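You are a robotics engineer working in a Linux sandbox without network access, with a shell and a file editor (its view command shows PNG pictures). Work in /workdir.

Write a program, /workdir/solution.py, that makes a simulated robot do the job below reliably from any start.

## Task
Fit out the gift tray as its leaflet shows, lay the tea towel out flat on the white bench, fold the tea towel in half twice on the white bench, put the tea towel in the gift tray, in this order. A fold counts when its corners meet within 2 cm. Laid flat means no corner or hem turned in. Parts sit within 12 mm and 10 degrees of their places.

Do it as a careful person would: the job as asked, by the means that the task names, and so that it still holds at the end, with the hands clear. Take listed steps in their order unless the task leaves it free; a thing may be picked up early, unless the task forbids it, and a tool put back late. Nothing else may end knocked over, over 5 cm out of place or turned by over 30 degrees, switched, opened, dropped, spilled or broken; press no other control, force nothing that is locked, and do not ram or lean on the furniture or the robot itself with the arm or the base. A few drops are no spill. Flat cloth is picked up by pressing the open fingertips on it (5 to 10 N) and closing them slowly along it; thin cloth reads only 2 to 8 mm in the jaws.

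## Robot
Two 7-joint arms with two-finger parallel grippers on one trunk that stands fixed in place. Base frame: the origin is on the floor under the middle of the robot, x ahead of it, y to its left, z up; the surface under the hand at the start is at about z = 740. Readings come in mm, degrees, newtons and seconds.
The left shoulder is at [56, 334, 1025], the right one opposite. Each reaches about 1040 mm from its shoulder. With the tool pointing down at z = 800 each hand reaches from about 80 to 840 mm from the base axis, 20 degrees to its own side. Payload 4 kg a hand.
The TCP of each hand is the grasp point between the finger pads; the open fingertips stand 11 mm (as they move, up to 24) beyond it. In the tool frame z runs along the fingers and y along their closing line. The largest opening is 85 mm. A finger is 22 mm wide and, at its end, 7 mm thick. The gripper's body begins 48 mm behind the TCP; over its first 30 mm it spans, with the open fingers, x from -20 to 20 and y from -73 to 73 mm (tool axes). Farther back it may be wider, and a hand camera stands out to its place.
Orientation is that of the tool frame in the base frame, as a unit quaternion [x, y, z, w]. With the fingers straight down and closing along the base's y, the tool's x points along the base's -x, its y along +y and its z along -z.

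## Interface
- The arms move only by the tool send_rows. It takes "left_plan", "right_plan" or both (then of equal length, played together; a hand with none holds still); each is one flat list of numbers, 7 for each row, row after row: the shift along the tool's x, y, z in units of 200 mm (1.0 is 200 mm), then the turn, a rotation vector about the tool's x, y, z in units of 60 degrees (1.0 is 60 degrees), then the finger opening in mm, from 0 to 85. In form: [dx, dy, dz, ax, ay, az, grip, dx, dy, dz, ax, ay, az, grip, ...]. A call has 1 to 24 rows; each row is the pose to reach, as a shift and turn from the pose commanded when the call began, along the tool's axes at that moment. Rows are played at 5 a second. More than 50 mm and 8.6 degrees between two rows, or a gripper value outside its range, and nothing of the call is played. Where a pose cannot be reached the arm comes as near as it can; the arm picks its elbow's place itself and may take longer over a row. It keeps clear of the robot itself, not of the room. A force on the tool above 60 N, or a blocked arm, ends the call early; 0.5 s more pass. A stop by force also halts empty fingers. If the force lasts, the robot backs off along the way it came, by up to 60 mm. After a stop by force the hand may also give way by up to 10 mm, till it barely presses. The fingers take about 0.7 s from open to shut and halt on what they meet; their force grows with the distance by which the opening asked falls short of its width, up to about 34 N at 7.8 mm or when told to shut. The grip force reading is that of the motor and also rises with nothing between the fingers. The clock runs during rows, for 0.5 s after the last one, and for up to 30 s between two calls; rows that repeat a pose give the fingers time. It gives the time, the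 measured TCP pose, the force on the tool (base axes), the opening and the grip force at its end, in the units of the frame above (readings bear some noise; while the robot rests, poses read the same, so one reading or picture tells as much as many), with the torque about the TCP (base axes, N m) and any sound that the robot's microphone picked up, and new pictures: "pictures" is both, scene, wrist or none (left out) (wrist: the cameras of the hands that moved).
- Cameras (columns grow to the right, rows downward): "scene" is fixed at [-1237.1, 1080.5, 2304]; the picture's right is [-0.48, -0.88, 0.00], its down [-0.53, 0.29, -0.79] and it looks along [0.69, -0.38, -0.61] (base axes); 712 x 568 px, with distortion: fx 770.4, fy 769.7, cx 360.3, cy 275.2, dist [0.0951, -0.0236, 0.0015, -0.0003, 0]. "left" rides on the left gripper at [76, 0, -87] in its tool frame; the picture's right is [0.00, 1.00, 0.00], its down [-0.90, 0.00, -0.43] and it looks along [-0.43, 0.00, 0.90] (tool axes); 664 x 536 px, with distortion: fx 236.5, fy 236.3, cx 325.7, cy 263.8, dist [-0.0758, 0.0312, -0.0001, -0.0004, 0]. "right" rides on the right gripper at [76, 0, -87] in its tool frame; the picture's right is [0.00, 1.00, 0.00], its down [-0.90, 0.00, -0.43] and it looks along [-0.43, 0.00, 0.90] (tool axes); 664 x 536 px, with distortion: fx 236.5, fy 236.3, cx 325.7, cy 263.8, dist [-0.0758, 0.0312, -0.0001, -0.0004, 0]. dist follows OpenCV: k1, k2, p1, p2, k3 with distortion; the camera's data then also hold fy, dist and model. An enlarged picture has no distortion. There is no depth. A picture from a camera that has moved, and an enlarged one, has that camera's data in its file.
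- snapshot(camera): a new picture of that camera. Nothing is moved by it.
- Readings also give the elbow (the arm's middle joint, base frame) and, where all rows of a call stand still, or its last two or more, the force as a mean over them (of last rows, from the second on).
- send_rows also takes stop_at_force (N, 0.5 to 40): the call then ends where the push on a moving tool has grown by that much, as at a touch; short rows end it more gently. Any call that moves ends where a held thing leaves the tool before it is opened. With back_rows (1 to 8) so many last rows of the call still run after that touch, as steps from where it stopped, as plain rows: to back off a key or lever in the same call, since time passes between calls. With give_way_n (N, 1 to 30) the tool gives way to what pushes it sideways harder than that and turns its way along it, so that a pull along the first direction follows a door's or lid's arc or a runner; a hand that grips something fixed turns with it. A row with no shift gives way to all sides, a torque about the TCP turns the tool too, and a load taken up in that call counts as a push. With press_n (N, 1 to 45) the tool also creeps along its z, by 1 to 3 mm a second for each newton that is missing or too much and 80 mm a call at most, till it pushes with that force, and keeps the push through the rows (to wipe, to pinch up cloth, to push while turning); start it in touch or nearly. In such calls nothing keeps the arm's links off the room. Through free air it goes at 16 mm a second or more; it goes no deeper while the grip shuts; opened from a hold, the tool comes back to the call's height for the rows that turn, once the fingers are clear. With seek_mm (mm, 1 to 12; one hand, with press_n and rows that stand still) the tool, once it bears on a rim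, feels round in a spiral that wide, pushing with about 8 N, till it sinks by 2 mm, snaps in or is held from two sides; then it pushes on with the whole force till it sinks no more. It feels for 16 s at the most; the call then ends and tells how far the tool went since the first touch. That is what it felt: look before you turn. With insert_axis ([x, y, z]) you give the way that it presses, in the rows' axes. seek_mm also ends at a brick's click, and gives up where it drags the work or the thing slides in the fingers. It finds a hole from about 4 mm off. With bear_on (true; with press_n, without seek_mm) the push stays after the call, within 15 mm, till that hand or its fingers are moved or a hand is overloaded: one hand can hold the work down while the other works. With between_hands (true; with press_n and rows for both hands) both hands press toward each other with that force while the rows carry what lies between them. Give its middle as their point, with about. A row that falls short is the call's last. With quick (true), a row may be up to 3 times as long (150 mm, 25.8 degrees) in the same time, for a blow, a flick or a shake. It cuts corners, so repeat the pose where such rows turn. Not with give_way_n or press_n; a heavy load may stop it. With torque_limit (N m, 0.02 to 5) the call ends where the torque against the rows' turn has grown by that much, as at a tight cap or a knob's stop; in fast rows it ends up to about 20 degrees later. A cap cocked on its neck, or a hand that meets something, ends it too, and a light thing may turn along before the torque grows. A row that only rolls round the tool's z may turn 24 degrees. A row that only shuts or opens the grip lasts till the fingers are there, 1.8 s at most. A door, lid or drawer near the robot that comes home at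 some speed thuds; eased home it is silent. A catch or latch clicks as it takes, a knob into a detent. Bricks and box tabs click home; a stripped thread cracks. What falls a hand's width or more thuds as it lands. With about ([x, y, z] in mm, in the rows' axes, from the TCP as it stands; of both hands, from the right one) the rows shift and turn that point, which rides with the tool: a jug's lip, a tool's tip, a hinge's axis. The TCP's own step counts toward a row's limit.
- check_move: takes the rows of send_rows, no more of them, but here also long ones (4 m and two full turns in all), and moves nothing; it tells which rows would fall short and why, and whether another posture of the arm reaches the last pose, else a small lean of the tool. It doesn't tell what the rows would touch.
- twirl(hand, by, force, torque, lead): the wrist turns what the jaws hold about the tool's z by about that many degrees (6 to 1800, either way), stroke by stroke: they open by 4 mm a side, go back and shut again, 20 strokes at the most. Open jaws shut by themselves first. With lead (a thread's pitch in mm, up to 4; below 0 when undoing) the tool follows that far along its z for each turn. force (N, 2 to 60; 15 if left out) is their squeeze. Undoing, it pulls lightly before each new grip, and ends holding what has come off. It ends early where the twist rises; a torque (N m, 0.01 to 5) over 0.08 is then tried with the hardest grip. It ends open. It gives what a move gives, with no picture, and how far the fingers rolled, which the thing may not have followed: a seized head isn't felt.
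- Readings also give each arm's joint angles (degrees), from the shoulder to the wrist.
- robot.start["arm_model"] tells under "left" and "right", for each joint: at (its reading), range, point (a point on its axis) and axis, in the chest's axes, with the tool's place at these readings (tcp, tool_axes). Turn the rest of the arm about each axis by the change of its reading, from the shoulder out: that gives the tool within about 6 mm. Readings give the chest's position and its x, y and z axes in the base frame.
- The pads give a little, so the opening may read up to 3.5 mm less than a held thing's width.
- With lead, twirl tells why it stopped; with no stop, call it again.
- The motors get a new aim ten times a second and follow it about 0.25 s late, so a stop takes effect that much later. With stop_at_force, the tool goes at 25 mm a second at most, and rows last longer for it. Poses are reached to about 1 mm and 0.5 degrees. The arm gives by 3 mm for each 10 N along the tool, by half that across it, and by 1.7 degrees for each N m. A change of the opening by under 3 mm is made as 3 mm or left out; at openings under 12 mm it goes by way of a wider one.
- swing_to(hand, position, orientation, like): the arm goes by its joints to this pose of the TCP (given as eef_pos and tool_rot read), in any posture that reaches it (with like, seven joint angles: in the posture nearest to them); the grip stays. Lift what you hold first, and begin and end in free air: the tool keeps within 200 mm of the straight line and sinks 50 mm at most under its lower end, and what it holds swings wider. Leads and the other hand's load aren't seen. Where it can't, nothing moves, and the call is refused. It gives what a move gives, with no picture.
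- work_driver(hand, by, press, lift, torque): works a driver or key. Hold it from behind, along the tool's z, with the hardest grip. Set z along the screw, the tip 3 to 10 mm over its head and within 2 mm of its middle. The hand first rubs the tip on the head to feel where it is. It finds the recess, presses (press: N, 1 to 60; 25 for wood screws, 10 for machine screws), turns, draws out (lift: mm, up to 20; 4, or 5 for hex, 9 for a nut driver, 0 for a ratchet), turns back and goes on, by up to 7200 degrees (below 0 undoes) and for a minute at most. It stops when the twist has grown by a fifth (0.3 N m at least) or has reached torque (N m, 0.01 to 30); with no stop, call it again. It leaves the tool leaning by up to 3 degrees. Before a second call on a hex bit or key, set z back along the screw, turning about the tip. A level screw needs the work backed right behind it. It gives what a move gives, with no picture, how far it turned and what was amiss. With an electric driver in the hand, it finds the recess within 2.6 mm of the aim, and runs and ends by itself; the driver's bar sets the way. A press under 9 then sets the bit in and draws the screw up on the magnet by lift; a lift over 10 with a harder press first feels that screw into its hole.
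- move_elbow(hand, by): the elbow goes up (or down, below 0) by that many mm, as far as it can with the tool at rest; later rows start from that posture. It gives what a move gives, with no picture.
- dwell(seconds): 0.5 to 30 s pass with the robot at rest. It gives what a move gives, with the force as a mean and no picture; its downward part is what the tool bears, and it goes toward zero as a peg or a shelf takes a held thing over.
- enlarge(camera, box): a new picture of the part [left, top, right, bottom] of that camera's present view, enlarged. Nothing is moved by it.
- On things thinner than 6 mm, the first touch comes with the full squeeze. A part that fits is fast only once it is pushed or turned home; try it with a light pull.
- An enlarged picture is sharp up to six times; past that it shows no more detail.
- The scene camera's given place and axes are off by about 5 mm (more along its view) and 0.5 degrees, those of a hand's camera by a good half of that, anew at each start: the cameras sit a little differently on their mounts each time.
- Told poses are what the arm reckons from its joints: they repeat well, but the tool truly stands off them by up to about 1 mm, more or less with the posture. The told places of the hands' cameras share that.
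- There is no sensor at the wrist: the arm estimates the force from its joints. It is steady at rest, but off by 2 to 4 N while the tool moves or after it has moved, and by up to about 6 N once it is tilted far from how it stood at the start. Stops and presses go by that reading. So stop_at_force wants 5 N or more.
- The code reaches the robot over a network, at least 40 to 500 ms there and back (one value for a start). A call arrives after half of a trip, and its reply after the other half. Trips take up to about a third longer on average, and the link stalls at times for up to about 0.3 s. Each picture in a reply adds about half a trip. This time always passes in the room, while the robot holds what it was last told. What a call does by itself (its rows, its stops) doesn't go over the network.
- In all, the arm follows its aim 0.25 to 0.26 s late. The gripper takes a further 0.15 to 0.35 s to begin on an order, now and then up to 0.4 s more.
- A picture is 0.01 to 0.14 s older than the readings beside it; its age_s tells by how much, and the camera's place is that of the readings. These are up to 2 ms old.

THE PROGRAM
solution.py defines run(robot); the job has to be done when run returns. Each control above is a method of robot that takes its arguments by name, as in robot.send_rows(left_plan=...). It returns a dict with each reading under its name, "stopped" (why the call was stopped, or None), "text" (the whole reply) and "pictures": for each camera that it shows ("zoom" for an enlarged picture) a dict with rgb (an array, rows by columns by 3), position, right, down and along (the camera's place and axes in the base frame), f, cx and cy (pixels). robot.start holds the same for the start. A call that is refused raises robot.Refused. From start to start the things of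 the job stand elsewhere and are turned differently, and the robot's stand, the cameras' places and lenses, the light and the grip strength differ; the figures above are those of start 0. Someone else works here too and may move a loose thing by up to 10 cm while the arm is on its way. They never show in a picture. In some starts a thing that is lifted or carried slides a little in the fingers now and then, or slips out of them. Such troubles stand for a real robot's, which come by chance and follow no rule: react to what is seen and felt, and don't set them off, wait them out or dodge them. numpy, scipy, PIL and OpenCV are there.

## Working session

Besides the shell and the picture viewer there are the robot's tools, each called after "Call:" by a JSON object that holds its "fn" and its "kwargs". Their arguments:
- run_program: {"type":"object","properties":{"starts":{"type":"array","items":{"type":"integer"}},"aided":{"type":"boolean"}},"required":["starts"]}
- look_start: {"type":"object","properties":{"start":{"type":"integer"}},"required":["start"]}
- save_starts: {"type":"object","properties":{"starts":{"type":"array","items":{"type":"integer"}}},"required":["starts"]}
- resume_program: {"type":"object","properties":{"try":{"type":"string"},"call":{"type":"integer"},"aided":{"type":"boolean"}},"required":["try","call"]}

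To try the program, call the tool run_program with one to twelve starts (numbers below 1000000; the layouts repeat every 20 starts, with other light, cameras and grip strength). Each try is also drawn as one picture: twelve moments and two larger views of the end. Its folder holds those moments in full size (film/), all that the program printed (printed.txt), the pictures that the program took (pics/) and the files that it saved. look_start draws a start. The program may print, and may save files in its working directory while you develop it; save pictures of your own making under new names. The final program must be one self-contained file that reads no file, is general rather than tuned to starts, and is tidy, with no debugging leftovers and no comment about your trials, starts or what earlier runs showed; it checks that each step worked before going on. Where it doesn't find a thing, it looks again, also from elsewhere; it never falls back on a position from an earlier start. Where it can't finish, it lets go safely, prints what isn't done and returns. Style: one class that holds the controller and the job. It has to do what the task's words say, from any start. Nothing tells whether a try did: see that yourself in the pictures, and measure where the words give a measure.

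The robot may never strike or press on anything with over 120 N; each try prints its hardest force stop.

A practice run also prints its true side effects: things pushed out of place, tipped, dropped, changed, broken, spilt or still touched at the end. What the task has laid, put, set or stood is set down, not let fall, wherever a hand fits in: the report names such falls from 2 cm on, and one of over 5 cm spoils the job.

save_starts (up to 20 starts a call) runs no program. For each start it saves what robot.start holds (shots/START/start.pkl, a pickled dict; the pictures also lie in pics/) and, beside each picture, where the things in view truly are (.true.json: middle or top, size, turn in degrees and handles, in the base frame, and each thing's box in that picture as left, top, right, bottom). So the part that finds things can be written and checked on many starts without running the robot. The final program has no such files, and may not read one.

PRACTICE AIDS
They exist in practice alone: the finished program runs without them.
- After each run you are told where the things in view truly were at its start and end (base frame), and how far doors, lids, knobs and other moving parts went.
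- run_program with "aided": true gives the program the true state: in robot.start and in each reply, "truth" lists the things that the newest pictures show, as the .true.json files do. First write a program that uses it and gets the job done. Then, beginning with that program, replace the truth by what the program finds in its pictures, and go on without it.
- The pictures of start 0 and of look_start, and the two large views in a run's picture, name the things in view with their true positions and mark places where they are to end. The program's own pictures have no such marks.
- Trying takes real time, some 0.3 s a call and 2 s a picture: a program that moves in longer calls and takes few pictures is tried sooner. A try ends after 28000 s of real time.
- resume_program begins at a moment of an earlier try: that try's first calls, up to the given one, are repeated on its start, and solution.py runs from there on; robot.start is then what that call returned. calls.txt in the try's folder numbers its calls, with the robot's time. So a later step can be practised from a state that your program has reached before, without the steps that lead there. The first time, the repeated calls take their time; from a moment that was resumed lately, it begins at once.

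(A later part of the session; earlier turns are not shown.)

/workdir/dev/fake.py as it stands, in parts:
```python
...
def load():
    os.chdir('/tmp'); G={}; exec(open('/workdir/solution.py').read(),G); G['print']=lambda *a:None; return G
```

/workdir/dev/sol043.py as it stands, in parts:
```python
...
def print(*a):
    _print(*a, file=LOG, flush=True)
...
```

```bash
cd /workdir/dev; cat p/3towel.py
```

```text
    # The towel's room on the bench

    def spot(self, x, y, height=0.0):
        """A place given from the bench's near edge and from the tray's side."""
        return vec(self.edge + x, self.side + y, BENCH + height)

    def over(self, hand):
        return self.tip(hand) - self.spot(0, 0)

    def depth(self, y):
        """How far it is from the near edge to the leaflet's foot."""
        return np.polyval(self.foot, np.clip(y, 20, 370))

    def measure_bench(self):
        """Finds the tray's side, the bench's near edge and the parts board."""
        self.view_tray()
        self.side = max(self.in_tray(x, TRAY / 2 + 3, 0)[1] for x in (-TRAY / 2, TRAY / 2))
        pic = self.view((self.tray[0], self.side + 300), 1200)
        places = raster((self.tray[0] - 150, self.side + 220), (170, 200), 1)
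        lightness = np.median(np.nan_to_num(tints(pic, places, BENCH)[..., 2], nan=-2), axis=1)
        self.edge = places[np.argmax(lightness > np.percentile(lightness, 70) - 0.25), 0, 0]
        places = raster(self.spot(200, 450)[:2], (170, 200), 2)
        tint = tints(pic, places, BENCH + 6, 1)
        board = ndimage.binary_opening((tint[..., 2] < -0.55) & (tint[..., 0] < 0) & (tint[..., 1] > 0.02), iterations=3)
        self.board = places[board][:, 1].min(initial=self.side + 650) - self.side
        self.foot = vec(0, 365)

    def measure_leaflet(self, pic, cloth):
        """Finds the line where the leaflet meets the bench, beside what the towel hides of it."""
        places = raster(self.spot(330, 190)[:2], (130, 200), 2)
        groove = ndimage.gaussian_filter1d(tints(pic, places, BENCH)[..., 2], 1.0, axis=0, order=2)
        hidden = cKDTree(cloth).query(places, distance_upper_bound=10)[0] < 10
        slants, lines = straight_edge(np.where(hidden, 0.1, np.nan_to_num(groove).clip(0, 0.012) / 0.012))
        best = np.argmax(lines.max(1))
        row = np.argmax(lines[best] > 0.7 * lines.max())
        if lines.max() > 0.35:
            self.foot = vec(slants[best], 200 + 2 * row - 190 * slants[best])

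    def look(self, hand='left', leaflet=False):
        """Looks down on the bench for the towel: the places that it covers and its stripes."""
        if hand == 'left':
            self.park('right')
        for x, y, z in ((235, 225, 1180), (200, 150, 1200)):
            pic = self.view(self.spot(x, y - 70 * (hand == 'right'))[:2], z - 40 * (hand == 'right'), 180, BROAD, hand)
            places = raster(self.spot(210, 300)[:2], (210, 297), 1.5)
            for again in (True, False)[not leaflet:]:
                cloth, stripes = towel_in(pic, places, places[..., 0] < self.edge + self.depth(places[..., 1] - self.side) + 4)
                if again and len(cloth):
                    self.measure_leaflet(pic, cloth)
            if len(cloth):
                return cloth, stripes
        raise Stuck("the tea towel isn't on the bench")

    def clear(self, at, axes, opening):
        """Whether the hand has its fingertips over the bench and keeps off the tray, the leaflet and the parts board."""
        x, y, z = (at + hull(opening) @ axes.T - self.spot(0, 0)).T
        tray = (y < 0) & (np.abs(x + self.edge - self.tray[0]) < TRAY / 2 + 12)
        tops = np.max([50 * tray, 2 * (x - self.depth(y)), 10 * (y > self.board - 2), 28 * (y > self.board + 25)], axis=0)
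        return x[:4].min() > -6 and not np.any((tops > 0) & (z < tops))

    # Handling cloth

    def holding(self, hand):
        return self.grip[hand] == 0 and self.width(hand) > 0.8

    def hold(self, ways, roll=0.0, **options):
        """Takes the cloth through each hand's (x, y, height, yaw[, roll]) waypoints."""
        arrived = self.move({hand: [reaching(hand, self.spot(*point[:3]), *point[3:]) for point in way]
                             for hand, way in ways.items()}, **options)
        if not arrived or not all(map(self.holding, ways)):
            raise Stuck("the tea towel was lost on the way")

    def touching(self, hand, place, yaws, opening=46):
        """Pose with both open fingertips just over place, leaning as little as arm and room allow; None if there is none."""
        for yaw in yaws:
            for lean in sorted(range(-34, 35, 2), key=abs):
                at, axes = pose(vec(place, BENCH + 2 + 11 * abs(heading(lean)[1])), yaw, lean)
                if strain(hand, at, axes, 704) < 2 and abs(twist(hand, at, axes)) < 135 and self.clear(at, axes, opening):
                    return at, axes, opening

    def at_corner(self, hand, corner, inset=36, opening=46):
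        """Pose for pinching up a corner with the fingers closing along one of its hems, or None."""
        point, *hems = corner
        for closing, ridge in (hems, hems[::-1]):
            yaw = wrapped(ridge, 180 + bearing(point - SHOULDER[hand][:2]), 180)
            touch = self.touching(hand, point + inset * heading(closing) + STRIPE * heading(ridge), (yaw, yaw + 180), opening)
            if touch:
                return touch

    def pinch(self, poses):
        """Pinches up the cloth under each hand's pose; tells whether all hands hold it."""
        if not all(poses.values()):
            raise Stuck("the tea towel lies out of reach")
        if self.move({hand: [(at + 75 * UP, axes, opening), (at - 6 * axes[:, 2], axes)] for hand, (at, axes, opening) in poses.items()}):
            self.play({hand: [self.shifted(hand, 0, poses[hand][2] * share) for share in (1, 1, 1, 1, 0.75, 0.5, 0.25, 0, 0)]
                       for hand in poses}, press_n=7)
        self.yaw.update({hand: bearing(self.axes[hand][:, 1]) - 90 for hand in poses})
        return all(map(self.holding, poses))

    def pinch_corners(self, corners):
        for inset, opening in ((36, 46), (44, 58)):
            if self.pinch({hand: self.at_corner(hand, corner, inset, opening) for hand, corner in corners.items()}):
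                return
            corners = {hand: corner for hand, corner in corners.items() if not self.holding(hand)}
            self.release(*corners)
        raise Stuck("a corner of the tea towel wasn't pinched up")

    def pinch_any(self, cloth, corners):
        """Pinches up with the left hand the first of the corners that it can get at, or else any part of the towel."""
        inner = cloth[np.argsort(np.linalg.norm(cloth - self.spot(165, MIDDLE)[:2], axis=1))[::300]]
        corners = corners + [(point - (STRIPE, 30), 90, 0) for point in inner]
        self.pinch_corners({'left': next((corner for corner in corners if self.at_corner('left', corner)), corners[0])})

    def release(self, *hands, opening=36):
        self.move({hand: [self.shifted(hand, 0, opening)] * 2 + [self.shifted(hand, 15 * UP), self.shifted(hand, 90 * UP)]
                   for hand in hands})

    def put_down(self):
        """Sets down on the bench whatever the hands still hold, and takes them away."""
        self.move({hand: [self.shifted(hand, UP * max(0, 120 - self.over(hand)[2]), self.grip[hand] and 36)] for hand in HANDS})
        hands = [hand for hand in HANDS if self.holding(hand)]
        if 'right' not in hands:
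            self.park('right')
        if hands == ['right']:
            self.park('left')
        if hands:
            ys = {'left': 330, 'right': 100} if len(hands) > 1 else {'left': 260, 'right': 180}
            if len(hands) > 1:
                ys['left'] = min(330, 100 + np.linalg.norm(self.tip('left') - self.tip('right')))
            self.move({hand: [reaching(hand, self.spot(170, ys[hand], height), 180) for height in (380, 30)] for hand in hands})
            self.release(*hands)

    def wipe(self, strokes):
        """Draws the cloth along under shut fingertips, for each hand (from, to)."""
        ways = {}
        for hand, (start, end) in strokes.items():
            at, axes = reaching(hand, vec(start, BENCH + 10), 180)
            ways[hand] = [(at + 55 * UP, axes, 0), (at, axes)]
        if self.move(ways):
            count = 2 + int(max(np.linalg.norm(end - start) for start, end in strokes.values()) / 12)
            self.play({hand: [self.shifted(hand, vec(share * (end - start), 0)) for share in vec(0, 0, 0, np.linspace(0, 1, count))]
                       for hand, (start, end) in strokes.items()}, press_n=6)
        self.move({hand: [self.shifted(hand, 80 * UP)] for hand in strokes})

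    def stretch(self, most):
        """Draws the hands apart till the cloth between them is taut; tells how far apart they may be."""
        middle, line = (self.tip('left') + self.tip('right')) / 2, unit(self.tip('left') - self.tip('right'))
        pulls, span = [], self.apart()
        while True:
            pulls.append((vec(self.reply['right_wrist_force']) - self.reply['left_wrist_force']) @ line / 2)
            if pulls[-1] - min(pulls) > 2.7 or span > most or not all(map(self.holding, HANDS)):
                self.pulls = np.array(pulls)
                return span - 7
            span += 8
            self.move({hand: [self.shifted(hand, middle + SIDE[hand] * span / 2 * line - self.tip(hand))] for hand in HANDS}, rest=1)

    def apart(self):
        return np.linalg.norm(self.tip('left') - self.tip('right'))

    def lift_pair(self, x, y, height, turn, span):
        """Lifts the cloth in both hands and brings the line between them to that middle, turn and length."""
        ways = {}
        line = bearing(self.tip('left') - self.tip('right')) - 90
        for hand in HANDS:
            ways[hand] = [(*self.over(hand)[:2], 70, self.yaw[hand])]
            self.yaw[hand] += turn - line
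            ways[hand].append((*((x, y) + SIDE[hand] * span / 2 * heading(turn + 90)), height, self.yaw[hand]))
        self.hold(ways, rest=2)

    def draw_pair(self, way, y, turn, span):
        """Takes the middle of the line between the hands through (x, height) waypoints."""
        self.hold({hand: [(*((x, y) + SIDE[hand] * span / 2 * heading(turn + 90)), height, self.yaw[hand]) for x, height in way]
                   for hand in HANDS}, step=28)

    # Laying the towel out

    def trail(self):
        """Lets the towel hang free from the left hand and draws it out along the bench."""
        (x, y, _), yaw, out = self.over('left'), self.yaw['left'], max(175, 420 - self.edge)
        self.hold({'left': [(x, y, 100, yaw), (out, 150, 380, yaw), (out, 10, 565, yaw)]}, rest=2)
        self.hold({'left': [(out, 40, 520, yaw), (out, 190, 425, yaw), (165, 550, 55, yaw), (165, 590, 35, yaw)]}, step=35)

    def lay_by_diagonal(self, cloth, stripes):
        """Works from a heap to the towel doubled along a diagonal, with the left hand still on one end of it."""
        corners = tips(cloth, stripes)
        for count in range(4):
            self.pinch_any(cloth, corners)
            self.trail()
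            cloth, stripes = self.look('right', leaflet=True)
            corners = [outermost(cloth, stripes, 270)] + tips(cloth, stripes)
            if np.linalg.norm(corners[0][0] - self.tip('left')[:2]) > 430 - 15 * count and self.at_corner('right', corners[0]):
                break
            self.park('right')
            self.release('left')
        else:
            raise Stuck("no corner of the tea towel was found")
        self.pinch_corners({'right': corners[0]})
        self.lift_pair(20, 265, 290, 8, self.apart() - 5)
        span, far = self.stretch(500), min(310, self.depth(25) - 25) - 33
        self.draw_pair([(20, 235), (70, 200), (far - 20, 45), (far, 28)], 30 + span / 2, 8, span)
        self.release('right')

    def take_top_hem(self):
        """If the uppermost long hem leads to the left hand, takes its other end with the right; else lets go."""
        cloth, stripes = self.look('right')
        if stripes and extent(stripes[0]) > 220:
            left, right = ends(stripes[0])
            corner = hem_corners(cloth, stripes[0])[0]['right']
            aside = (self.tip('left')[:2] - right) @ heading(bearing(left - right) + 90)
            if abs(aside) < 50 and left[1] > self.side + 380 and self.at_corner('right', corner):
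                self.pinch_corners({'right': corner})
                return True
        self.release('left')
        return False

    def lay_by_hem(self, way):
        """Lets the towel hang from its held hem and lays it down, away from the robot (way 1) or toward it (-1)."""
        room = min(self.depth(0), self.depth(TOWEL[1]))
        middle = min(room - 6, 322) - TOWEL[0] / 2
        end = middle + way * (TOWEL[0] / 2 - STRIPE)
        start = min(end - way * 320, room - 3)
        self.lift_pair(max(start, 90), MIDDLE, 345, 0, min(self.apart() - 5, 345))
        span = self.stretch(400)
        self.draw_pair([(start, 330), (start + way * 22, 297), (start + way * 70, 263), (end - way * 22, 42), (end, 14)], MIDDLE, 0, span)
        poses = {hand: self.touching(hand, self.tip(hand)[:2], [self.yaw[hand]], 40) for hand in HANDS}
        if self.variant and all(poses.values()) and self.move({hand: [(at - 4 * axes[:, 2], axes)] for hand, (at, axes, _) in poses.items()}):
            self.play({hand: [self.shifted(hand, vec(0, SIDE[hand] * opening / 7, 0), opening) for opening in (0, 0, 0, 20, 40, 40)]
                       for hand in HANDS}, press_n=4)
        self.release(*HANDS, opening=40)

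    def spread(self):
        """Lays the towel out flat; gives the ends of its stripes."""
        best = np.inf
        for count in range(12):
            cloth, stripes = self.look(leaflet=not count)
            hems = sorted((stripe for stripe in stripes[:2] if extent(stripe) > 280), key=lambda stripe: flaw(cloth, stripe))
            if len(hems) == 2 and flaw(cloth, hems[1]) < 10 and self.lies_square(hems):
                return hems
            try:
                for hem in hems:
                    corners, beyond = hem_corners(cloth, hem)
                    if flaw(cloth, hem) < max(25, best - 15) and all(self.at_corner(hand, corners[hand]) for hand in HANDS):
                        best = flaw(cloth, hem)
                        self.pinch_corners(corners)
                        self.lay_by_hem(-1 if beyond else 1)
                        break
                else:
                    best = np.inf
                    self.lay_by_diagonal(cloth, stripes)
                    if self.take_top_hem():
                        self.lay_by_hem(-1)
            except Stuck as trouble:
                self.note(trouble)
                self.put_down()
        raise Stuck("the tea towel isn't laid flat")

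    def lies_square(self, hems):
        """Whether the two stripes lie as they do on a flat towel, along the bench."""
        (a, b), (c, d) = map(ends, hems)
        widths = np.linalg.norm([a - c, b - d], axis=1)
        skew = np.linalg.norm(a - d) - np.linalg.norm(b - c)
        return widths.min() > TOWEL[0] - 2 * STRIPE - 11 and abs(skew) < 16 and abs(bearing(a - b) - 90) < 10

    # Folding the towel and putting it away

    def folded(self, size):
        """Looks at the folded towel; gives the places that it covers."""
        cloth, _ = self.look()
        excess = oblong(cloth)[1] - size
        if excess.max() > 13 or excess.min() < -20:
            raise Stuck("the tea towel's corners don't meet")
        return cloth

    def fold_once(self, hems):
        """Lifts the flat towel by the middles of its long hems and lays it down doubled."""
        points = np.array([ends(hem) for hem in sorted(hems, key=lambda hem: -hem[:, 0].mean())])
        middles, turn = points.mean(1), bearing((points[:, 0] - points[:, 1]).sum(0)) - 90
        x, y = middles[1] - SHOULDER['right'][:2]
        beyond = y - np.sqrt(695 ** 2 - x ** 2)
        if beyond > 0:
            starts = {hand: middle - SIDE[hand] * 20 * heading(turn) - (0, 90) for hand, middle in zip(HANDS, middles)}
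            self.wipe({hand: (start, start - (0, beyond + 5)) for hand, start in starts.items()})
            hems = sorted(self.look()[1][:2], key=lambda hem: -hem[:, 0].mean())
            if len(hems) < 2 or min(map(extent, hems)) < 260:
                raise Stuck("the tea towel was rumpled")
            lefts = [ends(hem)[0] for hem in hems]
            ways = [unit(near(hem, left, 230).mean(0) - near(hem, left, 20).mean(0)) for hem, left in zip(hems, lefts)]
            middles, turn = np.array(lefts) + np.array(ways) * (TOWEL[1] - 2) / 2, bearing(sum(ways)) + 90
        if not self.pinch({hand: self.touching(hand, middle, [180 + turn]) for hand, middle in zip(HANDS, middles)}):
            raise Stuck("the tea towel's hems weren't pinched up")
        middle, size = middles.mean(0), [np.linalg.norm(middles[0] - middles[1]) + 2 * STRIPE]
        x, y = middle - self.spot(0, 0)[:2]
        way = [(y, 60), (275, 245), (235, 200), (85, 60), (60, 12)]
        self.hold({hand: [(x - 12 + SIDE[hand] * (size[0] / 2 - 18), y, z, 180) for y, z in way] for hand in HANDS}, step=25)
        self.move({hand: [self.shifted(hand, 0, 18), self.shifted(hand, vec(0, -10, 15)), self.shifted(hand, vec(0, -12, 110))]
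                   for hand in HANDS})
        return self.folded((TOWEL[0], TOWEL[1] / 2))

    def fold_again(self, cloth):
        """Lifts the doubled towel by its middle line and lays it down with the new fold toward the tray."""
        middle, _, turn, _ = oblong(cloth)
        if not self.pinch({hand: self.touching(hand, middle + SIDE[hand] * 82.5 * heading(turn + 90), [270 + turn]) for hand in HANDS}):
            raise Stuck("the doubled tea towel wasn't pinched up")
        start, tray = vec(middle - self.spot(0, 0)[:2], turn), self.tray[0] - self.edge
        way = [(*(start + share * ((tray, 100, -90) - start)), 190, 0) for share in np.linspace(0, 1, 7)]
        way += [(tray, y, -90, z, 45) for y, z in ((380, 160), (380, 160), (260, 115), (180, 55), (130, 12))]
        self.hold({hand: [(*(vec(x, y) + SIDE[hand] * 84 * heading(turn + 90)), z, 270 + turn, roll) for x, y, turn, z, roll in way]
                   for hand in HANDS}, step=25, rest=1)
        self.back_out(20, 8, 30)
        return self.folded((TOWEL[1] / 2, TOWEL[0] / 2))

    def back_out(self, opening, rise, back):
        self.move({hand: [self.shifted(hand, rise * UP, opening), self.shifted(hand, rise * UP - back * self.axes[hand][:, 2]),
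                          self.shifted(hand, 60 * UP - 60 * self.axes[hand][:, 2])] for hand in HANDS})

    def stow(self, cloth):
        """Scoops the folded towel up by its last fold and lays it in the tray's wide bay."""
        middle, size, turn, _ = oblong(cloth)
        folds = {hand: middle + SIDE[hand] * 82 * heading(turn) - size[1] / 2 * heading(turn + 90) for hand in HANDS}

        def scoop(*steps):
            return {hand: [scooping(hand, vec(folds[hand] + (0, y), BENCH + z), opening) for y, z, opening in steps] for hand in HANDS}
        self.move(scoop((-12, 110, 46), (-12, 50, 46)), rest=1)
        self.move(scoop((-12, 1, 46)), step=15, rest=1)
        self.move(scoop((35, 0.5, 46)), step=10, rest=1)
        self.play(scoop(*[(35, 1, opening) for opening in (36, 26, 16, 0, 0)]))
        ways = {}
        for hand in HANDS:
            x, y = folds[hand] - self.spot(0, 0)[:2]
            ways[hand] = [(x, y + 60, 70, 180, 35), (x, y + 60, 205, 180, 10)]
            for y, z, roll in ((175, 205, 10), (90, 170, 10), (-10, 110, 15), (-60, 65, 20), (-98, 22, 20)):
                ways[hand].append((*(self.in_tray(SIDE[hand] * 83, y, BENCH + z) - self.spot(0, 0)), 180 + self.skew, roll))
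        self.hold(ways, step=25, rest=1)
        self.back_out(18, 4, 25)
```

```bash
cd /workdir/dev; cat f6.py; echo ------; cat f4.py; echo ------; cat dbg.py; echo -----; cat fake.py; echo ----; cat t24.py; echo ----; cat caps.py; echo; cat lk.py
```

```text
T0, LIMIT = time.time(), 2600
import random
def pairs(c): return [int(np.linalg.norm(c[i] - c[j])) for i, j in ((0, 1), (3, 2), (0, 3), (1, 2), (0, 2), (1, 3))]
def ints(a): return str(np.array(a).astype(int).tolist()).replace(' ', '')
OTHER = {'left': 'right', 'right': 'left'}
def level(hand, at, back=0.0, lean=-80, way=66):
    axes = downward(180 - SIDE[hand] * way, lean)
    return vec(at) - back * vec(heading(-SIDE[hand] * way), 0), axes
class T(Dbg):
    shut = looks = 0
    def note(self, e): print('#%d !! %s' % (self.robot.calls, e))
    def tc(self): return np.array(self.true('tea towel')['own_corners']) - self.spot(0, 0)
    def holding(self, hand): return self.grip[hand] < 6 and self.width(hand) > 0.8
    def park(self, hand):
        if not self.holding(hand): super().park(hand)
    def look(self, hand='left', leaflet=False):
        cloth, stripes = super().look(hand, leaflet); m, s, a, g = oblong(cloth); t = self.true('tea towel'); c = self.tc()
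        print('#%d t%d look' % (self.robot.calls, self.robot.t), ints(s), 'a%.0f' % a, ['%d/%d' % (extent(p), flaw(cloth, p)) for p in stripes[:2] if extent(p) > 100], '|', t['lies_open'], ints(c), ints(pairs(c)))
        return cloth, stripes
    def pinch(self, poses):
        if not all(poses.values()): raise Stuck("out of reach")
        if self.move({hand: [(at + 75 * UP, axes, opening), (at - 6 * axes[:, 2], axes)] for hand, (at, axes, opening) in poses.items()}):
            self.play({hand: [self.shifted(hand, 0, max(self.shut, poses[hand][2] * share)) for share in (1, 1, 1, 1, 0.75, 0.5, 0.25, 0, 0)] for hand in poses}, press_n=7)
        self.yaw.update({hand: bearing(self.axes[hand][:, 1]) - 90 for hand in poses})
        print('#%d   pinch' % self.robot.calls, *['%s %s y%d w%.1f f%.0f' % (h[0], ints(self.over(h)[:2]), self.yaw[h] % 360, self.width(h), self.reply[h + '_grasp_force']) for h in poses])
        return all(map(self.holding, poses))
    def peek(self, tag, centre, size=330):
        pic = self.robot.start['pictures']['scene']; uv = project(pic, vec(centre)); r = size * pic['f'] / np.linalg.norm(centre - pic['position']); h, w = pic['rgb'].shape[:2]
        u, v = np.clip(uv[0], r, w - r), np.clip(uv[1], r, h - r)
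        self.robot.tag = tag; old = self.true('tea towel')
        self.robot.enlarge(camera='scene', box=[int(max(0, u - r)), int(max(0, v - r)), int(min(w, u + r)), int(min(h, v + r))])
        if self.true('tea towel') is old: self.robot.tag = 'x'; self.robot.snapshot(camera='right')
        return self.tc()
    def wait(self, s): self.read(self.robot.dwell(seconds=s))
    def shake(self, hands, kind):
        seq = {'x2': [(30, 0, 0), (-30, 0, 0)] * 4, 'x1': [(40, 0, 0)] * 2 + [(-40, 0, 0)] * 2 + [(40, 0, 0)] * 2 + [(-40, 0, 0)] * 2, 'z': ([(0, 0, 25)] * 2 + [(0, 0, -55)] * 2) * 3}[kind] + [(0, 0, 0)] * 3
        self.play({h: [self.shifted(h, vec(s)) for s in seq] for h in hands}, quick=True); self.wait(1.5)
    def joints(self, h): return h[0] + ints(self.reply[h + '_joint angles'])
    def grab(self, hand, kind):
        holder = OTHER[hand]; place = vec(min(530, self.edge + self.depth(20) - 5), 0)
        top = reaching(holder, vec(place, 1350), 180 - SIDE[holder] * 90)
        ok = self.move({holder: [top]}) and self.move({hand: [(*level(hand, vec(place, 1000), 150, -60, 75), 85)]}, rest=3)
        if not self.holding(holder): raise Stuck('lost')
        self.robot.tag = 'hang'; self.robot.snapshot(camera=hand); c0 = self.tc() + self.spot(0, 0) - self.tip(holder)
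        self.shake([holder], kind)
        self.robot.snapshot(camera=hand); c = self.tc() + self.spot(0, 0) - self.tip(holder)
        print('#%d t%d hang' % (self.robot.calls, self.robot.t), ok, self.joints(holder), ints(c0[:, 2]), kind, ints(c))
        self.peek('hangs', self.tip(holder) - 250 * UP)
        low = c[np.argmin(c[:, 2])] + self.tip(holder) + 22 * UP
        if low[2] < 850: low[2] = 850
        self.go(hand, (*level(hand, low, 90), 85), rest=2)
        self.robot.tag = 'near'; self.robot.snapshot(camera=hand)
        c = self.tc() + self.spot(0, 0); low = c[np.argmin(c[:, 2])] + 22 * UP; low[2] = max(low[2], 840)
        self.go(hand, level(hand, low, 0), step=25, rest=1)
        self.robot.tag = 'in'; self.robot.snapshot(camera=hand)
        self.play({hand: [self.shifted(hand, 0, 0)] * 5})
        print('#%d   grab' % self.robot.calls, self.joints(hand), 'w%.1f' % self.width(hand), 'len %d' % np.linalg.norm(self.at['left'] - self.at['right']))
        if not self.holding(hand): raise Stuck('missed')
        return np.linalg.norm(self.at['left'] - self.at['right'])
    def abreast(self, x, y, z, span):
        return {h: [reaching(h, vec(x, y + SIDE[h] * span / 2, z), 180 - SIDE[h] * 90)] for h in HANDS}
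    def unheap(self, cloth, stripes):
        c = self.tc() + self.spot(0, 0)
        corners = sorted(tips(cloth, stripes), key=lambda k: np.linalg.norm(c[:, :2] - k[0], axis=1).min() // 12)
        corners = [k for k in corners if k[0][0] < self.edge + self.depth(k[0][1] - self.side) - 25]
        corners.sort(key=lambda k: np.linalg.norm(c[3, :2] - k[0]) > 25)
        self.pinch_any(cloth, corners)
        (x, y, _), yaw = self.over('left'), self.yaw['left']
        self.hold({'left': [(x, y, 100, yaw), (220, 200, 420, yaw)]})
        self.grab('right', self.rng.choice(['x2', 'x1', 'z']))
        self.move(self.abreast(480, 60, 1180, 280))
        self.go('left', *[self.shifted('left', 0, 60)] * 3, reaching('left', vec(480, 330, 1200), 90))
        span = self.grab('left', self.rng.choice(['x2', 'x1', 'z']))
        far = min(300, self.depth(200) - 25, self.depth(370) - 25)
        self.move(self.abreast(470, 60, 1150, 300))
        self.move(self.abreast(self.edge + far, self.side + 35 + span / 2, BENCH + 310, span - 25), rest=2)
        span = self.stretch(520); print('      diagonal', span, self.pulls)
        self.yaw = {'left': 115, 'right': 270}
        c = self.peek('diag', self.spot(far, 270, 200)); print('      ', ints(c), ints(pairs(c)))
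        self.draw_pair([(far, 262), (far - 60, 232), (45, 60)], 35 + span / 2, 0, span)
        self.hold({'left': [(25, 35 + span, 36, 120)], 'right': [(25, 35, 14, 270)]})
        self.release('left')
        cloth, stripes = self.look(leaflet=True)
        if not stripes: raise Stuck('no stripe')
        left, right = ends(stripes[0]); slope = bearing(left - right)
        print('      top stripe %d slope %d' % (extent(stripes[0]), slope))
        if slope > 90:
            self.pinch_corners({'left': outermost(cloth, stripes, -15)})
            (x, y, _), yaw = self.over('left'), self.yaw['left']
            self.hold({'left': [(x - 40, y, 70, yaw), (x - 130, y, 110, yaw), (70, y, 40, yaw)]})
            self.release('left')
            cloth, stripes = self.look()
        self.pinch({'left': self.corner_pose('left', outermost(cloth, stripes, 25), 'A')}) or self.fail('tip missed')
        self.yaw['right'] = 270 + bearing(self.tip('left') - self.tip('right')) - 90
        self.lay(1, 'A')
    def fail(self, why): raise Stuck(why)
    def corner_pose(self, hand, corner, kind):
        point, *hems = corner
        for closing, ridge in (hems, hems[::-1])[::1 if kind == 'A' else -1]:
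            yaw = wrapped(ridge, 180 + bearing(point - SHOULDER[hand][:2]), 180)
            touch = self.touching(hand, point + 36 * heading(closing) + STRIPE * heading(ridge), (yaw, yaw + 180), 46)
            if touch: return touch
    def lay(self, way, kind):
        room = min(self.depth(0), self.depth(TOWEL[1])); mid = min(self.board - 6 - TOWEL[1] / 2, 262)
        middle = min(room - 6, 335) - TOWEL[0] / 2
        end = middle + way * (TOWEL[0] / 2 - (STRIPE if kind == 'A' else 45))
        self.lift_pair(170, mid, 375, 0, min(self.apart() - 5, 395))
        span = self.stretch(420)
        self.draw_pair([(170, 375)], mid, 0, span)
        shake, touch, rel = self.rng.choice(['x2', 'x1', 'z']), self.rng.choice(['gap', 'gap', 'flat']) if way > 0 else 'flat', self.rng.choice(['air', 'press'])
        c0 = self.peek('hem', self.spot(170, mid, 230)); self.shake(HANDS, shake); c = self.peek('hem', self.spot(170, mid, 230))
        low = np.argsort(c[:, 2])[:2]; low = low[np.argsort(-c[low, 1])]
        print('#%d   LAY %+d %s %s %s span %d shake %s' % (self.robot.calls, way, kind, touch, rel, span, shake), low, ints(c0[low] - (170, mid, 375)), '->', ints(c[low] - (170, mid, 375)))
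        drop = 295 if kind == 'A' else 262
        start = -16 if touch == 'gap' else -20 if way > 0 else room - 5
        self.draw_pair([(start, drop + 45)], mid, 0, span); self.wait(1.5)
        if touch == 'gap': path = [(start, drop - 40), (start + 70, drop - 55)]
        else: path = [(start + way * 10, drop + 22), (start + way * 95, drop - 25)]
        self.draw_pair(path + [(end - way * 25, 45), (end, 24)], mid, 0, span)
        if rel == 'press':
            back = {h: vec(0, -SIDE[h] * 9) if abs(heading(self.yaw[h])[0]) > 0.7 else vec(-way * 9, 0) for h in HANDS}
            poses = {h: self.touching(h, self.tip(h)[:2] + back[h], [self.yaw[h]], 40) for h in HANDS}
            print('       press', [bool(p) for p in poses.values()])
            if all(poses.values()) and self.move({h: [(at - 3 * axes[:, 2], axes)] for h, (at, axes, _) in poses.items()}):
                self.play({h: [self.shifted(h, vec(-unit(back[h]) * out, 0), max(self.shut, o)) for o, out in ((0, 0), (0, 0), (14, 0), (28, 4), (42, 10), (42, 18), (42, 24), (42, 26))] for h in HANDS}, press_n=4)
            self.release(*HANDS, opening=42)
        else:
            self.draw_pair([(end, 12)], mid, 0, span); self.release(*HANDS, opening=40)
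        self.way = way
    def cycle(self):
        self.looks += 1; cloth, stripes = self.look(leaflet=self.looks < 3)
        if self.true('tea towel')['lies_open'] < 0.72 or not self.way:
            self.way = 1; return self.unheap(cloth, stripes)
        c = self.tc()[:, :2] + self.spot(0, 0)[:2]; order = np.argsort(c[:, 0] * self.way)[:2]; pair = c[order][np.argsort(-c[order, 1])]
        hems = [s for s in stripes[:2] if extent(s) > 395 and abs(s[:, 0].mean() - pair[:, 0].mean()) < 60]
        if hems: corners = hem_corners(cloth, hems[0])[0]
        else:
            m, s, a, g = oblong(cloth)
            corners = {h: (m - self.way * s[0] / 2 * heading(a) + SIDE[h] * (min(s[1], 433) / 2 - 3) * heading(a + 90), a - SIDE[h] * 90, a + 90 - self.way * 90) for h in HANDS}
        kind = self.rng.choice('AB')
        self.pinch({h: self.corner_pose(h, corners[h], kind) for h in HANDS}) or self.fail('hem missed')
        self.lay(-self.way, kind)
def run(robot):
    j = T(robot); j.way = 0
    seed = int(abs(robot.start['left_joint angles'][0] * 1000 + robot.start['right_joint angles'][1] * 10)); j.rng = random.Random(seed)
    import os
    j.shut = 4 if os.getcwd().split('start')[-1] in ('2', '9', '13', '17') or ('start' not in os.getcwd() and seed % 3 == 0) else 0
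    try:
        j.survey(); j.fit_in_divider()
        for c in BOXES: j.fit_in_box(c)
    except Stuck as e: print('STUCK', e)
    tr = j.true('gift tray')
    print('END t', j.robot.t, tr['yaw'], *[(SHORT[n], ints(np.array(j.true(n)['centre']) - tr['centre']), j.true(n)['tilt']) for n in list(SHORT)[:4]])
    j.measure_bench(); print('bench', j.edge, j.side, j.board, 'shut', j.shut)
    fails = 0
    try:
        while fails < 4:
            try: j.cycle(); fails = 0
            except Stuck as e:
                j.note(e); j.put_down(); fails += 1
                if 'lost' in str(e): j.shut = 0
    except SystemExit: pass
------
T0, LIMIT = time.time(), 2700
trace('survey', 'take', 'divider_seated', 'fit_in_box', 'take_top_hem')
def pairs(c): return [int(np.linalg.norm(c[i] - c[j])) for i, j in ((0, 1), (3, 2), (0, 3), (1, 2), (0, 2), (1, 3))]
def ints(a): return str(np.array(a).astype(int).tolist()).replace(' ', '')
class T(Dbg):
    variant = 0
    def note(self, e): print('#%d !! %s' % (self.robot.calls, e))
    def tc(self): return np.array(self.true('tea towel')['own_corners']) - self.spot(0, 0)
    def look(self, hand='left', leaflet=False):
        foot = self.foot; cloth, stripes = super().look(hand, leaflet); m, s, a, g = oblong(cloth); t = self.true('tea towel'); c = self.tc()
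        if np.abs(foot - self.foot).max() > 6: print('    foot', self.foot * (100, 1))
        if hand == 'right': print('#%d t%d lookR' % (self.robot.calls, self.robot.t), int(np.linalg.norm(cloth - self.tip('left')[:2], axis=1).max()))
        else: print('#%d t%d look' % (self.robot.calls, self.robot.t), ints(s), 'a%.0f' % a, ['%d/%d' % (extent(p), flaw(cloth, p)) for p in stripes[:2] if extent(p) > 100],
              '|', t['lies_open'], ints(c), ints(pairs(c)) if t['lies_open'] < 0.8 else '')
        return cloth, stripes
    def pinch(self, poses):
        c = self.tc()[:, :2]; say = []
        for h, q in poses.items():
            if not q: say += [h[0], 'None']; continue
            p = (q[0] + TIP * q[1][:, 2] - self.spot(0, 0))[:2]; d = np.linalg.norm(c - p, axis=1)
            say += [h[0], ints(p), 'y%d l%d c%d:%d' % ((bearing(q[1][:, 1]) - 90) % 360, np.degrees(np.arccos(min(1, -q[1][2, 2]))), d.argmin(), d.min())]
        try: return super().pinch(poses)
        finally: print('#%d   pinch' % self.robot.calls, *say, 'w', [self.width(h) for h in poses])
    def stretch(self, b):
        a = self.apart(); r = super().stretch(b); print('      stretch %d -> %d' % (a, r), *(() if b > 450 else ('LAY x%d' % self.over('left')[0],))); return r
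    def towel(self):
        self.measure_bench(); print('bench', self.edge, self.side, self.board, 'variant', self.variant)
        for _ in range(4):
            hems = self.spread(); print('FLAT')
            try:
                cloth = self.fold_once(hems); print('FOLD1')
                cloth = self.fold_again(cloth); print('FOLD2')
                self.stow(cloth); self.park('right'); self.view_tray(); print('STOWED', pairs(self.tc()), ints(self.tc() + self.spot(0, 0) - vec(self.tray, 744)))
                return
            except Stuck as e:
                self.note(e); self.put_down()
def run(robot):
    j = T(robot)
    j.variant = int(robot.start['left_joint angles'][0] * 10 + robot.start['right_joint angles'][1] * 10) % 2
    try:
        j.survey()
        j.fit_in_divider()
        for c in BOXES: j.fit_in_box(c)
    except Stuck as e: print('STUCK', e)
    tr = j.true('gift tray')
    print('END t', j.robot.t, tr['yaw'], *[(SHORT[n], ints(np.array(j.true(n)['centre']) - tr['centre']), j.true(n)['tilt']) for n in list(SHORT)[:4]])
    try: j.towel()
    except Stuck as e: print('STUCK', e)
    except SystemExit: pass
------

import pickle, time, sys
np.set_printoptions(precision=1, suppress=True, linewidth=200)
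LOG = open('log.txt', 'w')
_print = print
def print(*a):
    _print(*a, file=LOG, flush=True)
SHORT = {'purple card divider': 'div', 'pink notelet box': 'pink', 'blue seal box': 'blue', 'yellow peg box': 'yellow', 'gift tray': 'tray', 'tea towel': 'towel', 'gift set leaflet': 'leaflet', 'gift parts board': 'board'}
class Spy:
    def __init__(self, robot):
        self.r = robot; self.start = robot.start; self.Refused = robot.Refused; self.truth = {}; self.n = 0; self.tag = ''; self.calls = 0; self.job = None; self.t = 0
        self.take(robot.start)
    def take(self, r):
        self.t = r.get('t', self.t)
        for t in r.get('truth') or []:
            if 'centre' in t:
                o = self.truth.get(t['name'])
                if o and t['name'] != 'tea towel' and (np.linalg.norm(np.subtract(o['centre'], t['centre'])) > 2.5 or abs(o['tilt'] - t['tilt']) > 2):
                    print('      [%s %s y%d t%d]' % (SHORT.get(t['name']), np.array(t['centre'], int), t['yaw'], t['tilt']))
                self.truth[t['name']] = t
    def __getattr__(self, name):
        f = getattr(self.r, name)
        def call(**k):
            try: r = f(**k)
            except self.Refused as e:
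                print('   refused', name, str(e)[:200]); raise
            self.take(r); self.calls += 1
            if time.time() - T0 > LIMIT: print("TIME UP"); raise SystemExit
            if r.get('stopped'): print('   #%d stopped:' % self.calls, r['stopped'][:110].split("; the comm")[0][8:])
            for cam, p in (r.get('pictures') or {}).items():
                self.n += 1
                q = dict(p); q['rgb'] = cv2.imencode('.jpg', np.ascontiguousarray(p['rgb']), [cv2.IMWRITE_JPEG_QUALITY, 98, cv2.IMWRITE_JPEG_SAMPLING_FACTOR, cv2.IMWRITE_JPEG_SAMPLING_FACTOR_444])[1]
                keep = {a: b for a, b in vars(self.job).items() if a not in ('robot', 'reply')}
                pickle.dump(dict(pic=q, truth=dict(self.truth), tag=self.tag, args=k, job=keep, call=self.calls), open('cap%03d_%s.pkl' % (self.n, self.tag), 'wb'))
            return r
        return call
def brief(x):
    if isinstance(x, (tuple, list)): return '(' + ' '.join(brief(y) for y in x) + ')'
    if isinstance(x, dict): return '{..}' if 'rgb' in x or len(x) > 4 else '{' + ' '.join('%s:%s' % (k[0], brief(v)) for k, v in x.items()) + '}'
    if isinstance(x, np.ndarray): return str(x) if x.size < 5 else 'R(y%.1f t%.0f)' % (bearing(x[:, 0]), np.degrees(np.arccos(min(1, abs(x[2, 2]))))) if x.shape == (3, 3) else str(x.round().astype(int).tolist()) if x.size <= 12 else 'arr'
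    if isinstance(x, (float, np.floating)): return '%.1f' % x
    return str(x)[:60]
class Dbg(GiftJob):
    def __init__(self, robot):
        super().__init__(Spy(robot)); self.robot.job = self
    def true(self, name): return self.robot.truth.get(name)
    def picture(self, hand, box=None):
        f = sys._getframe(1)
        while f.f_code.co_name in ('view', '<listcomp>', 'traced', 'overviews'): f = f.f_back
        self.robot.tag = f.f_code.co_name.replace('_', '')
        return super().picture(hand, box)
    def scene(self, tag):
        self.robot.tag = tag; self.robot.snapshot(camera='scene')
    def show(self, tag, h):
        s = self.reply
        print('#%d' % self.robot.calls, tag, 't', s['t'], h[0], self.tip(h).round(1), 'F', s[h + '_wrist_force'], 'w', s[h + '_grip_width'], 'gf', s[h + '_grasp_force'])
    def play(self, paths, **o):
        ok = super().play(paths, **o)
        if not ok and not self.reply['stopped']:
            for h, p in paths.items(): print('   #%d short' % self.robot.calls, h, self.at[h].round(), 'for', p[-1][0].round(), np.round(self.reply[h + '_joint angles']))
        return ok
    def corners(self):
        t = self.true('tea towel')
        if not t: return
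        c = np.array(t['own_corners'])
        print('     true', c.astype(int).tolist(), t['lies_open'], 'top', t['top_z'])
        return c
def trace(*names):
    for n in names:
        def make(n):
            f = getattr(Dbg, n)
            def traced(self, *a, **k):
                r = f(self, *a, **k)
                print('#%d t%d' % (self.robot.calls, self.robot.t), n, brief(a)[:110], '->', brief(r)[:150], *(('tray', self.tray, brief(self.skew)) if n in ('rim_seen', 'survey') else ()))
                return r
            setattr(Dbg, n, traced)
        make(n)
T0, LIMIT = time.time(), 2400
-----
"""Ideal robot that follows rows; reports poses that the arm model finds hard."""
import sys,pickle,os,numpy as np
from caps import *
START=pickle.load(open('/workdir/shots/0/start.pkl','rb'))
class Fake:
    class Refused(Exception): pass
    def __init__(s):
        s.start=dict(START); s.r={k:v for k,v in START.items()}; s.r['stopped']=None; s.r['pictures']={}; s.r['t']=0; s.bad={}; s.truth=[]
        s.r['right_elbow']=[0,0,2000]; s.r['left_joint angles']=s.r['right_joint angles']=[0,20,0,0,0,0,0]
    def where(s):
        f=sys._getframe(2); n=[]
        while f: n.append((f.f_code.co_name,f.f_lineno)); f=f.f_back
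        n=[a for a in n if a[0] not in ('call','play','move','go','hold','traced','<module>','<listcomp>','<dictcomp>','draw_pair')]
        return '%s:%d'%n[0]
    def send_rows(s,**k):
        for h in HANDS:
            if h+'_plan' not in k: continue
            rows=np.reshape(k[h+'_plan'],(-1,7)); at=vec(s.r[h+'_eef_pos']); R=Rotation.from_quat(s.r[h+'_tool_rot']).as_matrix(); pa,pR=at,R; q=3 if k.get('quick') else 1
            assert len(rows)<=24
            for r in rows:
                a,A=at+R@r[:3]*200,R@turned(r[3:6]*60)
                assert np.linalg.norm(a-pa)<=50*q and np.degrees(Rotation.from_matrix(pR.T@A).magnitude())<=8.6*q and 0<=r[6]<=85,(s.where(),a-pa,r[6]); pa,pR=a,A
                v,tw=strain(h,a,A,704),twist(h,a,A)
                if v>15 or abs(tw)>150 or a[2]<745: key=(s.where(),h[0]); s.bad[key]=max(s.bad.get(key,(0,)),(int(v),int(tw),a.astype(int).tolist()))
            s.r[h+'_eef_pos'],s.r[h+'_tool_rot'],s.r[h+'_grip_width']=a,Rotation.from_matrix(A).as_quat(),max(r[6],2.5)
        s.r['t']+=len(rows)/5+0.8
        return dict(s.r)
    def swing_to(s,hand,position,orientation,like=None): s.r[hand+'_eef_pos'],s.r[hand+'_tool_rot']=position,orientation; return dict(s.r)
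    def dwell(s,seconds): s.r['t']+=seconds; return dict(s.r)
    def move_elbow(s,**k): return dict(s.r)
    def snapshot(s,camera): return dict(s.r,truth=[dict(t) for t in s.truth],pictures={})
    def enlarge(s,camera,box): return s.snapshot(camera)
def rect(j,c,size,a=0):
    g=raster((0,0),np.array(size)/2,2).reshape(-1,2); return j.spot(*c)[:2]+g[:,:1]*heading(a)+g[:,1:]*heading(a+90)
def flat(j,c,a=0,l=433): return rect(j,c,(313,l),a),[rect(j,np.array(c)+k*138.5*heading(a),(6,l),a) for k in (-1,1)]
LAYOUTS=((380,-130,340),(380,20,370),(430,-130,330),(430,-30,340),(480,-80,400),(480,20,345))
def load():
    os.chdir('/tmp'); G={}; exec(open('/workdir/solution.py').read(),G); G['print']=lambda *a:None; return G
----
from fake import *
import random
G=load()
for tx,ty,depth in LAYOUTS:
    r=Fake(); j=G['T'](r); j.rng=random.Random(tx+ty); j.way=0
    j.tray=vec(tx,ty); j.edge,j.side,j.board,j.foot=tx-199,ty+135,470,vec(0,depth)
    for h in HANDS: j.swing(h,*PARKED[h])
    def tr(c,o): r.truth=[dict(name='tea towel',centre=[0,0,0],own_corners=c,lies_open=o,top_z=0,tilt=0,yaw=0)]; j.robot.take(dict(truth=r.truth))
    tr([[530,0,860],[500,0,1000],[560,0,1100],[530,0,1350]],0.3)
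    q=[(rect(j,(200,260),(150,150)),[]),(rect(j,(160,300),(200,200),30),[rect(j,(150,300),(6,340),25)]),(rect(j,(160,300),(200,200),30),[])]+[flat(j,(165,240))]*6
    def look(hand='left',leaflet=False):
        j.park('right'); j.go('left',(*camera_pose(j.spot(235,225)[:2],1180,180),85)); return q.pop(0)
    j.look=look
    try:
        j.cycle(); t=r.r['t']
        tr([j.spot(x,y).tolist() for x in (9,322) for y in (24,457)],0.95)
        for _ in range(6): j.cycle()
    except G['Stuck'] as e: print('STUCK',e)
    print(tx,ty,depth,int(t),int(r.r['t']),*r.bad.items(),sep='\n    ')
----
import pickle, glob, cv2, numpy as np
def cap(f):
    d = pickle.load(open(f, 'rb')); p = d['pic']
    p['rgb'] = cv2.imdecode(p['rgb'], cv2.IMREAD_COLOR)
    d['file'] = f
    return d
def caps(pattern): return [cap(f) for f in sorted(glob.glob('/workdir/runs/' + pattern))]
def sheet(ims, cols, w, out='/workdir/v/m.png', labels=None):
    h = int(max(w * im.shape[0] / im.shape[1] for im in ims)); tiles = []
    for i, im in enumerate(ims):
        if im.dtype != np.uint8: im = np.clip(im, 0, 255).astype(np.uint8)
        if im.ndim == 2: im = np.dstack([im] * 3)
        t = np.zeros((h, w, 3), np.uint8); r = cv2.resize(im[..., ::-1], (w, int(w * im.shape[0] / im.shape[1])), interpolation=cv2.INTER_AREA); t[:r.shape[0]] = r
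        if labels: cv2.putText(t, str(labels[i]), (3, 13), 0, 0.45, (0, 0, 255), 1)
        tiles.append(t)
    while len(tiles) % cols: tiles.append(tiles[0] * 0)
    cv2.imwrite(out, np.vstack([np.hstack(tiles[i:i + cols]) for i in range(0, len(tiles), cols)]))
def name(d): return d['file'].split('/')[-2].replace('_start', 's') + '/' + d['file'].split('/')[-1][3:-4]
exec(open('/workdir/dev/p/0head.py').read())
np.set_printoptions(precision=1,suppress=True,linewidth=250)
def pic_of(d):
    h=d['args']['camera']
    q=corrected(d['pic'],d['job']['fix'][h])
    return dict(q,white=d['job']['white'][h] if h in d['job']['white'] else bench_colour(q))
def ortho(q,P,z):
    uv=project(q,lift(P,z)).astype(np.float32); return cv2.remap(q['rgb'],uv[...,0],uv[...,1],1)

import sys
from caps import *
ims=[];lab=[]
D=sum([caps(p+'/cap*look*') for p in sys.argv[1].split(',')],[])
if len(sys.argv)>2: D=eval('D'+sys.argv[2]) if sys.argv[2][0]=='[' else [d for d in D if d['call'] in eval(sys.argv[2])]
cols=int(sys.argv[3]) if len(sys.argv)>3 else 5
for d in D:
    q=pic_of(d); j=d['job']; P=raster((j["edge"]+210,j["side"]+300),(210,298),1.5)
    cl,st=towel_in(q,P,P[...,0]<j["edge"]+np.polyval(j["foot"] if j["foot"][1]!=290 else (0,400),np.clip(P[...,1]-j["side"],20,370))+4); im=ortho(q,P,743).copy()
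    def px(p): return tuple(int(v) for v in np.round((p-P[0,0])/1.5)[::-1])
    if len(cl):
        m=np.zeros(P.shape[:2],bool); m[tuple(np.round((cl-P[0,0])/1.5).astype(int).T)]=1; im[m&~ndimage.binary_erosion(m)]=(255,0,0)
    for c in d['truth']['tea towel']['own_corners']: cv2.circle(im,px(vec(c[:2])),4,(0,120,255),1)
    fc=tips(cl,st) if len(cl) else []; fc=[c for c in fc if c[0][0]<j['edge']+370]
    for i,c in enumerate(fc[:4]):
        cv2.line(im,px(c[0]),px(c[0]+36*heading(c[1])),(0,200,0) if i==0 else (255,160,0),2); cv2.line(im,px(c[0]),px(c[0]+18*heading(c[2])),(0,200,0) if i==0 else (255,160,0),2)
    ims.append(im[::-1,::-1]); lab.append(name(d)[3:].split('/')[0]+' #%d '%d['call']+' '.join('%d'%flaw(cl,p) for p in st[:2] if extent(p)>380))
sheet(ims[:30],cols,1600//cols,labels=lab)
```

```bash
cd /workdir/dev; cat kin.py; echo ------; cat t33.py; echo -----; cat t31.py; echo; cat t30.py; python3 -c "
import pickle,numpy as np
s=pickle.load(open('/workdir/shots/0/start.pkl','rb'))
for h in ('left','right'):
    m=s['arm_model'][h]
    print(h, m.keys() if hasattr(m,'keys') else type(m))
    print(m)
"
```

```text
import numpy as np, pickle
from scipy.spatial.transform import Rotation as Rot
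from scipy.optimize import least_squares
d=pickle.load(open('/workdir/shots/0/start.pkl','rb'))
def fk(h,q):
    m=d['arm_model'][h]; R=np.eye(3); t=np.zeros(3); pts=[]
    for a,p,q0,qi in zip(m['axis'],m['point'],m['at'],q):
        pts.append(R@np.array(p)+t)
        Ri=Rot.from_rotvec(np.array(a)/np.linalg.norm(a)*np.radians(qi-q0)).as_matrix()
        t=t+R@(np.array(p)-Ri@p); R=R@Ri
    c=np.array(d['chest position'])
    return R@np.array(m['tcp'])+t+c, R@np.array(m['tool_axes']).T, np.array(pts)+c
if __name__=='__main__':
    np.set_printoptions(precision=2,suppress=True)
    for h in ('left','right'):
        for q in ([0,20,0,90,0,70,0],[0,20,0,90,0,70,90],[30,20,0,90,0,70,90],[0,0,0,2,0,0,0]):
            p,R,pts=fk(h,q); print(h,q,p,'x',R[:,0],'z',R[:,2]); 
        print(pts)
    print(fk('right',[-33.5, 36.1, -91.1, 117.9, 34.0, 21.6, 175.4])[2])
------
import sys,re
from caps import *
ims=[];lab=[]
for run,calls,ks in eval(sys.argv[1]):
    for d in caps(run+'/cap*hem*'):
        if d['call'] not in calls: continue
        q=d['pic']; c=np.array(d['truth']['tea towel']['own_corners'])
        for k in ks:
            uv=project(q,c[k]); s=q['f']/np.linalg.norm(c[k]-q['position']); r=70*s
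            M=np.array([[1,0,r-uv[0]],[0,1,r-uv[1]]])*300/(2*r); im=cv2.warpAffine(q['rgb'],M,(300,300),flags=cv2.INTER_CUBIC); cv2.circle(im,(150,150),3,(255,0,0),1)
            ims.append(im); lab.append(run[4:]+' #%d c%d'%(d['call'],k))
sheet(ims,6,290,labels=lab)
-----
import sys
from caps import *
ims=[];lab=[]
for k in (0,1,2,3,6,8,9,13,14,17,18,19):
    D=caps('048_start%d/cap*_hang.pkl'%k)
    for h in HANDS:
        d=next((d for d in D if d['args']['camera']==h),None)
        if not d: continue
        q=pic_of(d); rgb=cv2.GaussianBlur(q['rgb'].astype(np.float32),(0,0),1.2)[:260]
        t=(np.log(rgb+4)-q['white'])@np.array([[1, -0.5, 1 / 3], [0, 1, 1 / 3], [-1, -0.5, 1 / 3]])
        cream=t[...,0]+0.7*t[...,1]
        c=cv2.applyColorMap(np.uint8(np.clip((cream+0.1)/0.4,0,1)*255),cv2.COLORMAP_JET)[...,::-1]
        ims.append(np.vstack([q['rgb'][:260],c])); lab.append('%d%s'%(k,h[0]))
sheet(ims,6,300,labels=lab)

import sys
from caps import *
D=sum([caps(p) for p in sys.argv[1].split(',')],[])
if len(sys.argv)>2: D=eval('D'+sys.argv[2])
cols=int(sys.argv[3]) if len(sys.argv)>3 else 5
ims=[]
for d in D:
    q=d['pic']; h=d['args']['camera']
    if h!='scene': q=corrected(q,d['job']['fix'][h])
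    im=q['rgb'].copy()
    for c in d['truth']['tea towel']['own_corners']:
        u,v=np.clip(project(q,vec(c)),-5000,5000); cv2.circle(im,(int(u),int(v)),6,(255,0,0),1)
    ims.append(im)
sheet(ims,cols,1800//cols,labels=[name(d)[3:]+' #%d'%d['call'] for d in D])
left dict_keys(['at', 'range', 'point', 'axis', 'slides', 'tcp', 'tool_axes'])
{'at': [-46.38, 29.28, -78.35, 89.59, 28.79, 84.68, 146.74], 'range': [[-175.0, 175.0], [-126.0, 126.0], [-175.0, 175.0], [2.0, 145.0], [-175.0, 175.0], [-117.0, 117.0], [-175.0, 175.0]], 'point': [[60.0, 330.0, -128.4], [56.1, 333.7, 0.0], [122.5, 412.6, 183.5], [190.6, 482.2, 370.1], [361.4, 363.7, 353.8], [449.5, 305.7, 344.1], [449.5, 305.6, 176.6]], 'axis': [[0.0, 0.0, -1.0], [-0.7239, 0.6899, 0.0], [0.3374, 0.354, 0.8723], [0.4432, 0.7577, -0.479], [0.8329, -0.5457, -0.0925], [0.5481, 0.8364, 0.0006], [0.0005, 0.0004, -1.0]], 'slides': [False, False, False, False, False, False, False], 'tcp': [449.6, 305.7, 34.6], 'tool_axes': [[-1.0, -0.0005, -0.0005], [-0.0005, 1.0, 0.0004], [0.0005, 0.0004, -1.0]]}
right dict_keys(['at', 'range', 'point', 'axis', 'slides', 'tcp', 'tool_axes'])
{'at': [33.97, 15.57, -10.81, 81.06, 2.92, 83.61, 135.27], 'range': [[-175.0, 175.0], [-126.0, 126.0], [-175.0, 175.0], [2.0, 145.0], [-175.0, 175.0], [-117.0, 117.0], [-175.0, 175.0]], 'point': [[60.0, -330.0, -128.4], [63.0, -334.5, 0.0], [113.4, -308.2, 202.7], [155.8, -272.1, 405.6], [298.6, -121.8, 382.9], [373.2, -47.6, 371.1], [373.2, -47.4, 203.7]], 'axis': [[0.0, 0.0, 1.0], [-0.5588, 0.8293, 0.0], [-0.2226, -0.15, -0.9633], [-0.6986, 0.7137, 0.0503], [-0.7063, -0.6992, 0.1108], [-0.7035, 0.7107, -0.0002], [-0.0005, -0.0002, 1.0]], 'slides': [False, False, False, False, False, False, False], 'tcp': [373.3, -47.4, 61.6], 'tool_axes': [[-1.0, 0.0003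, -0.0005], [0.0003, 1.0, 0.0002], [0.0005, 0.0002, -1.0]]}
```

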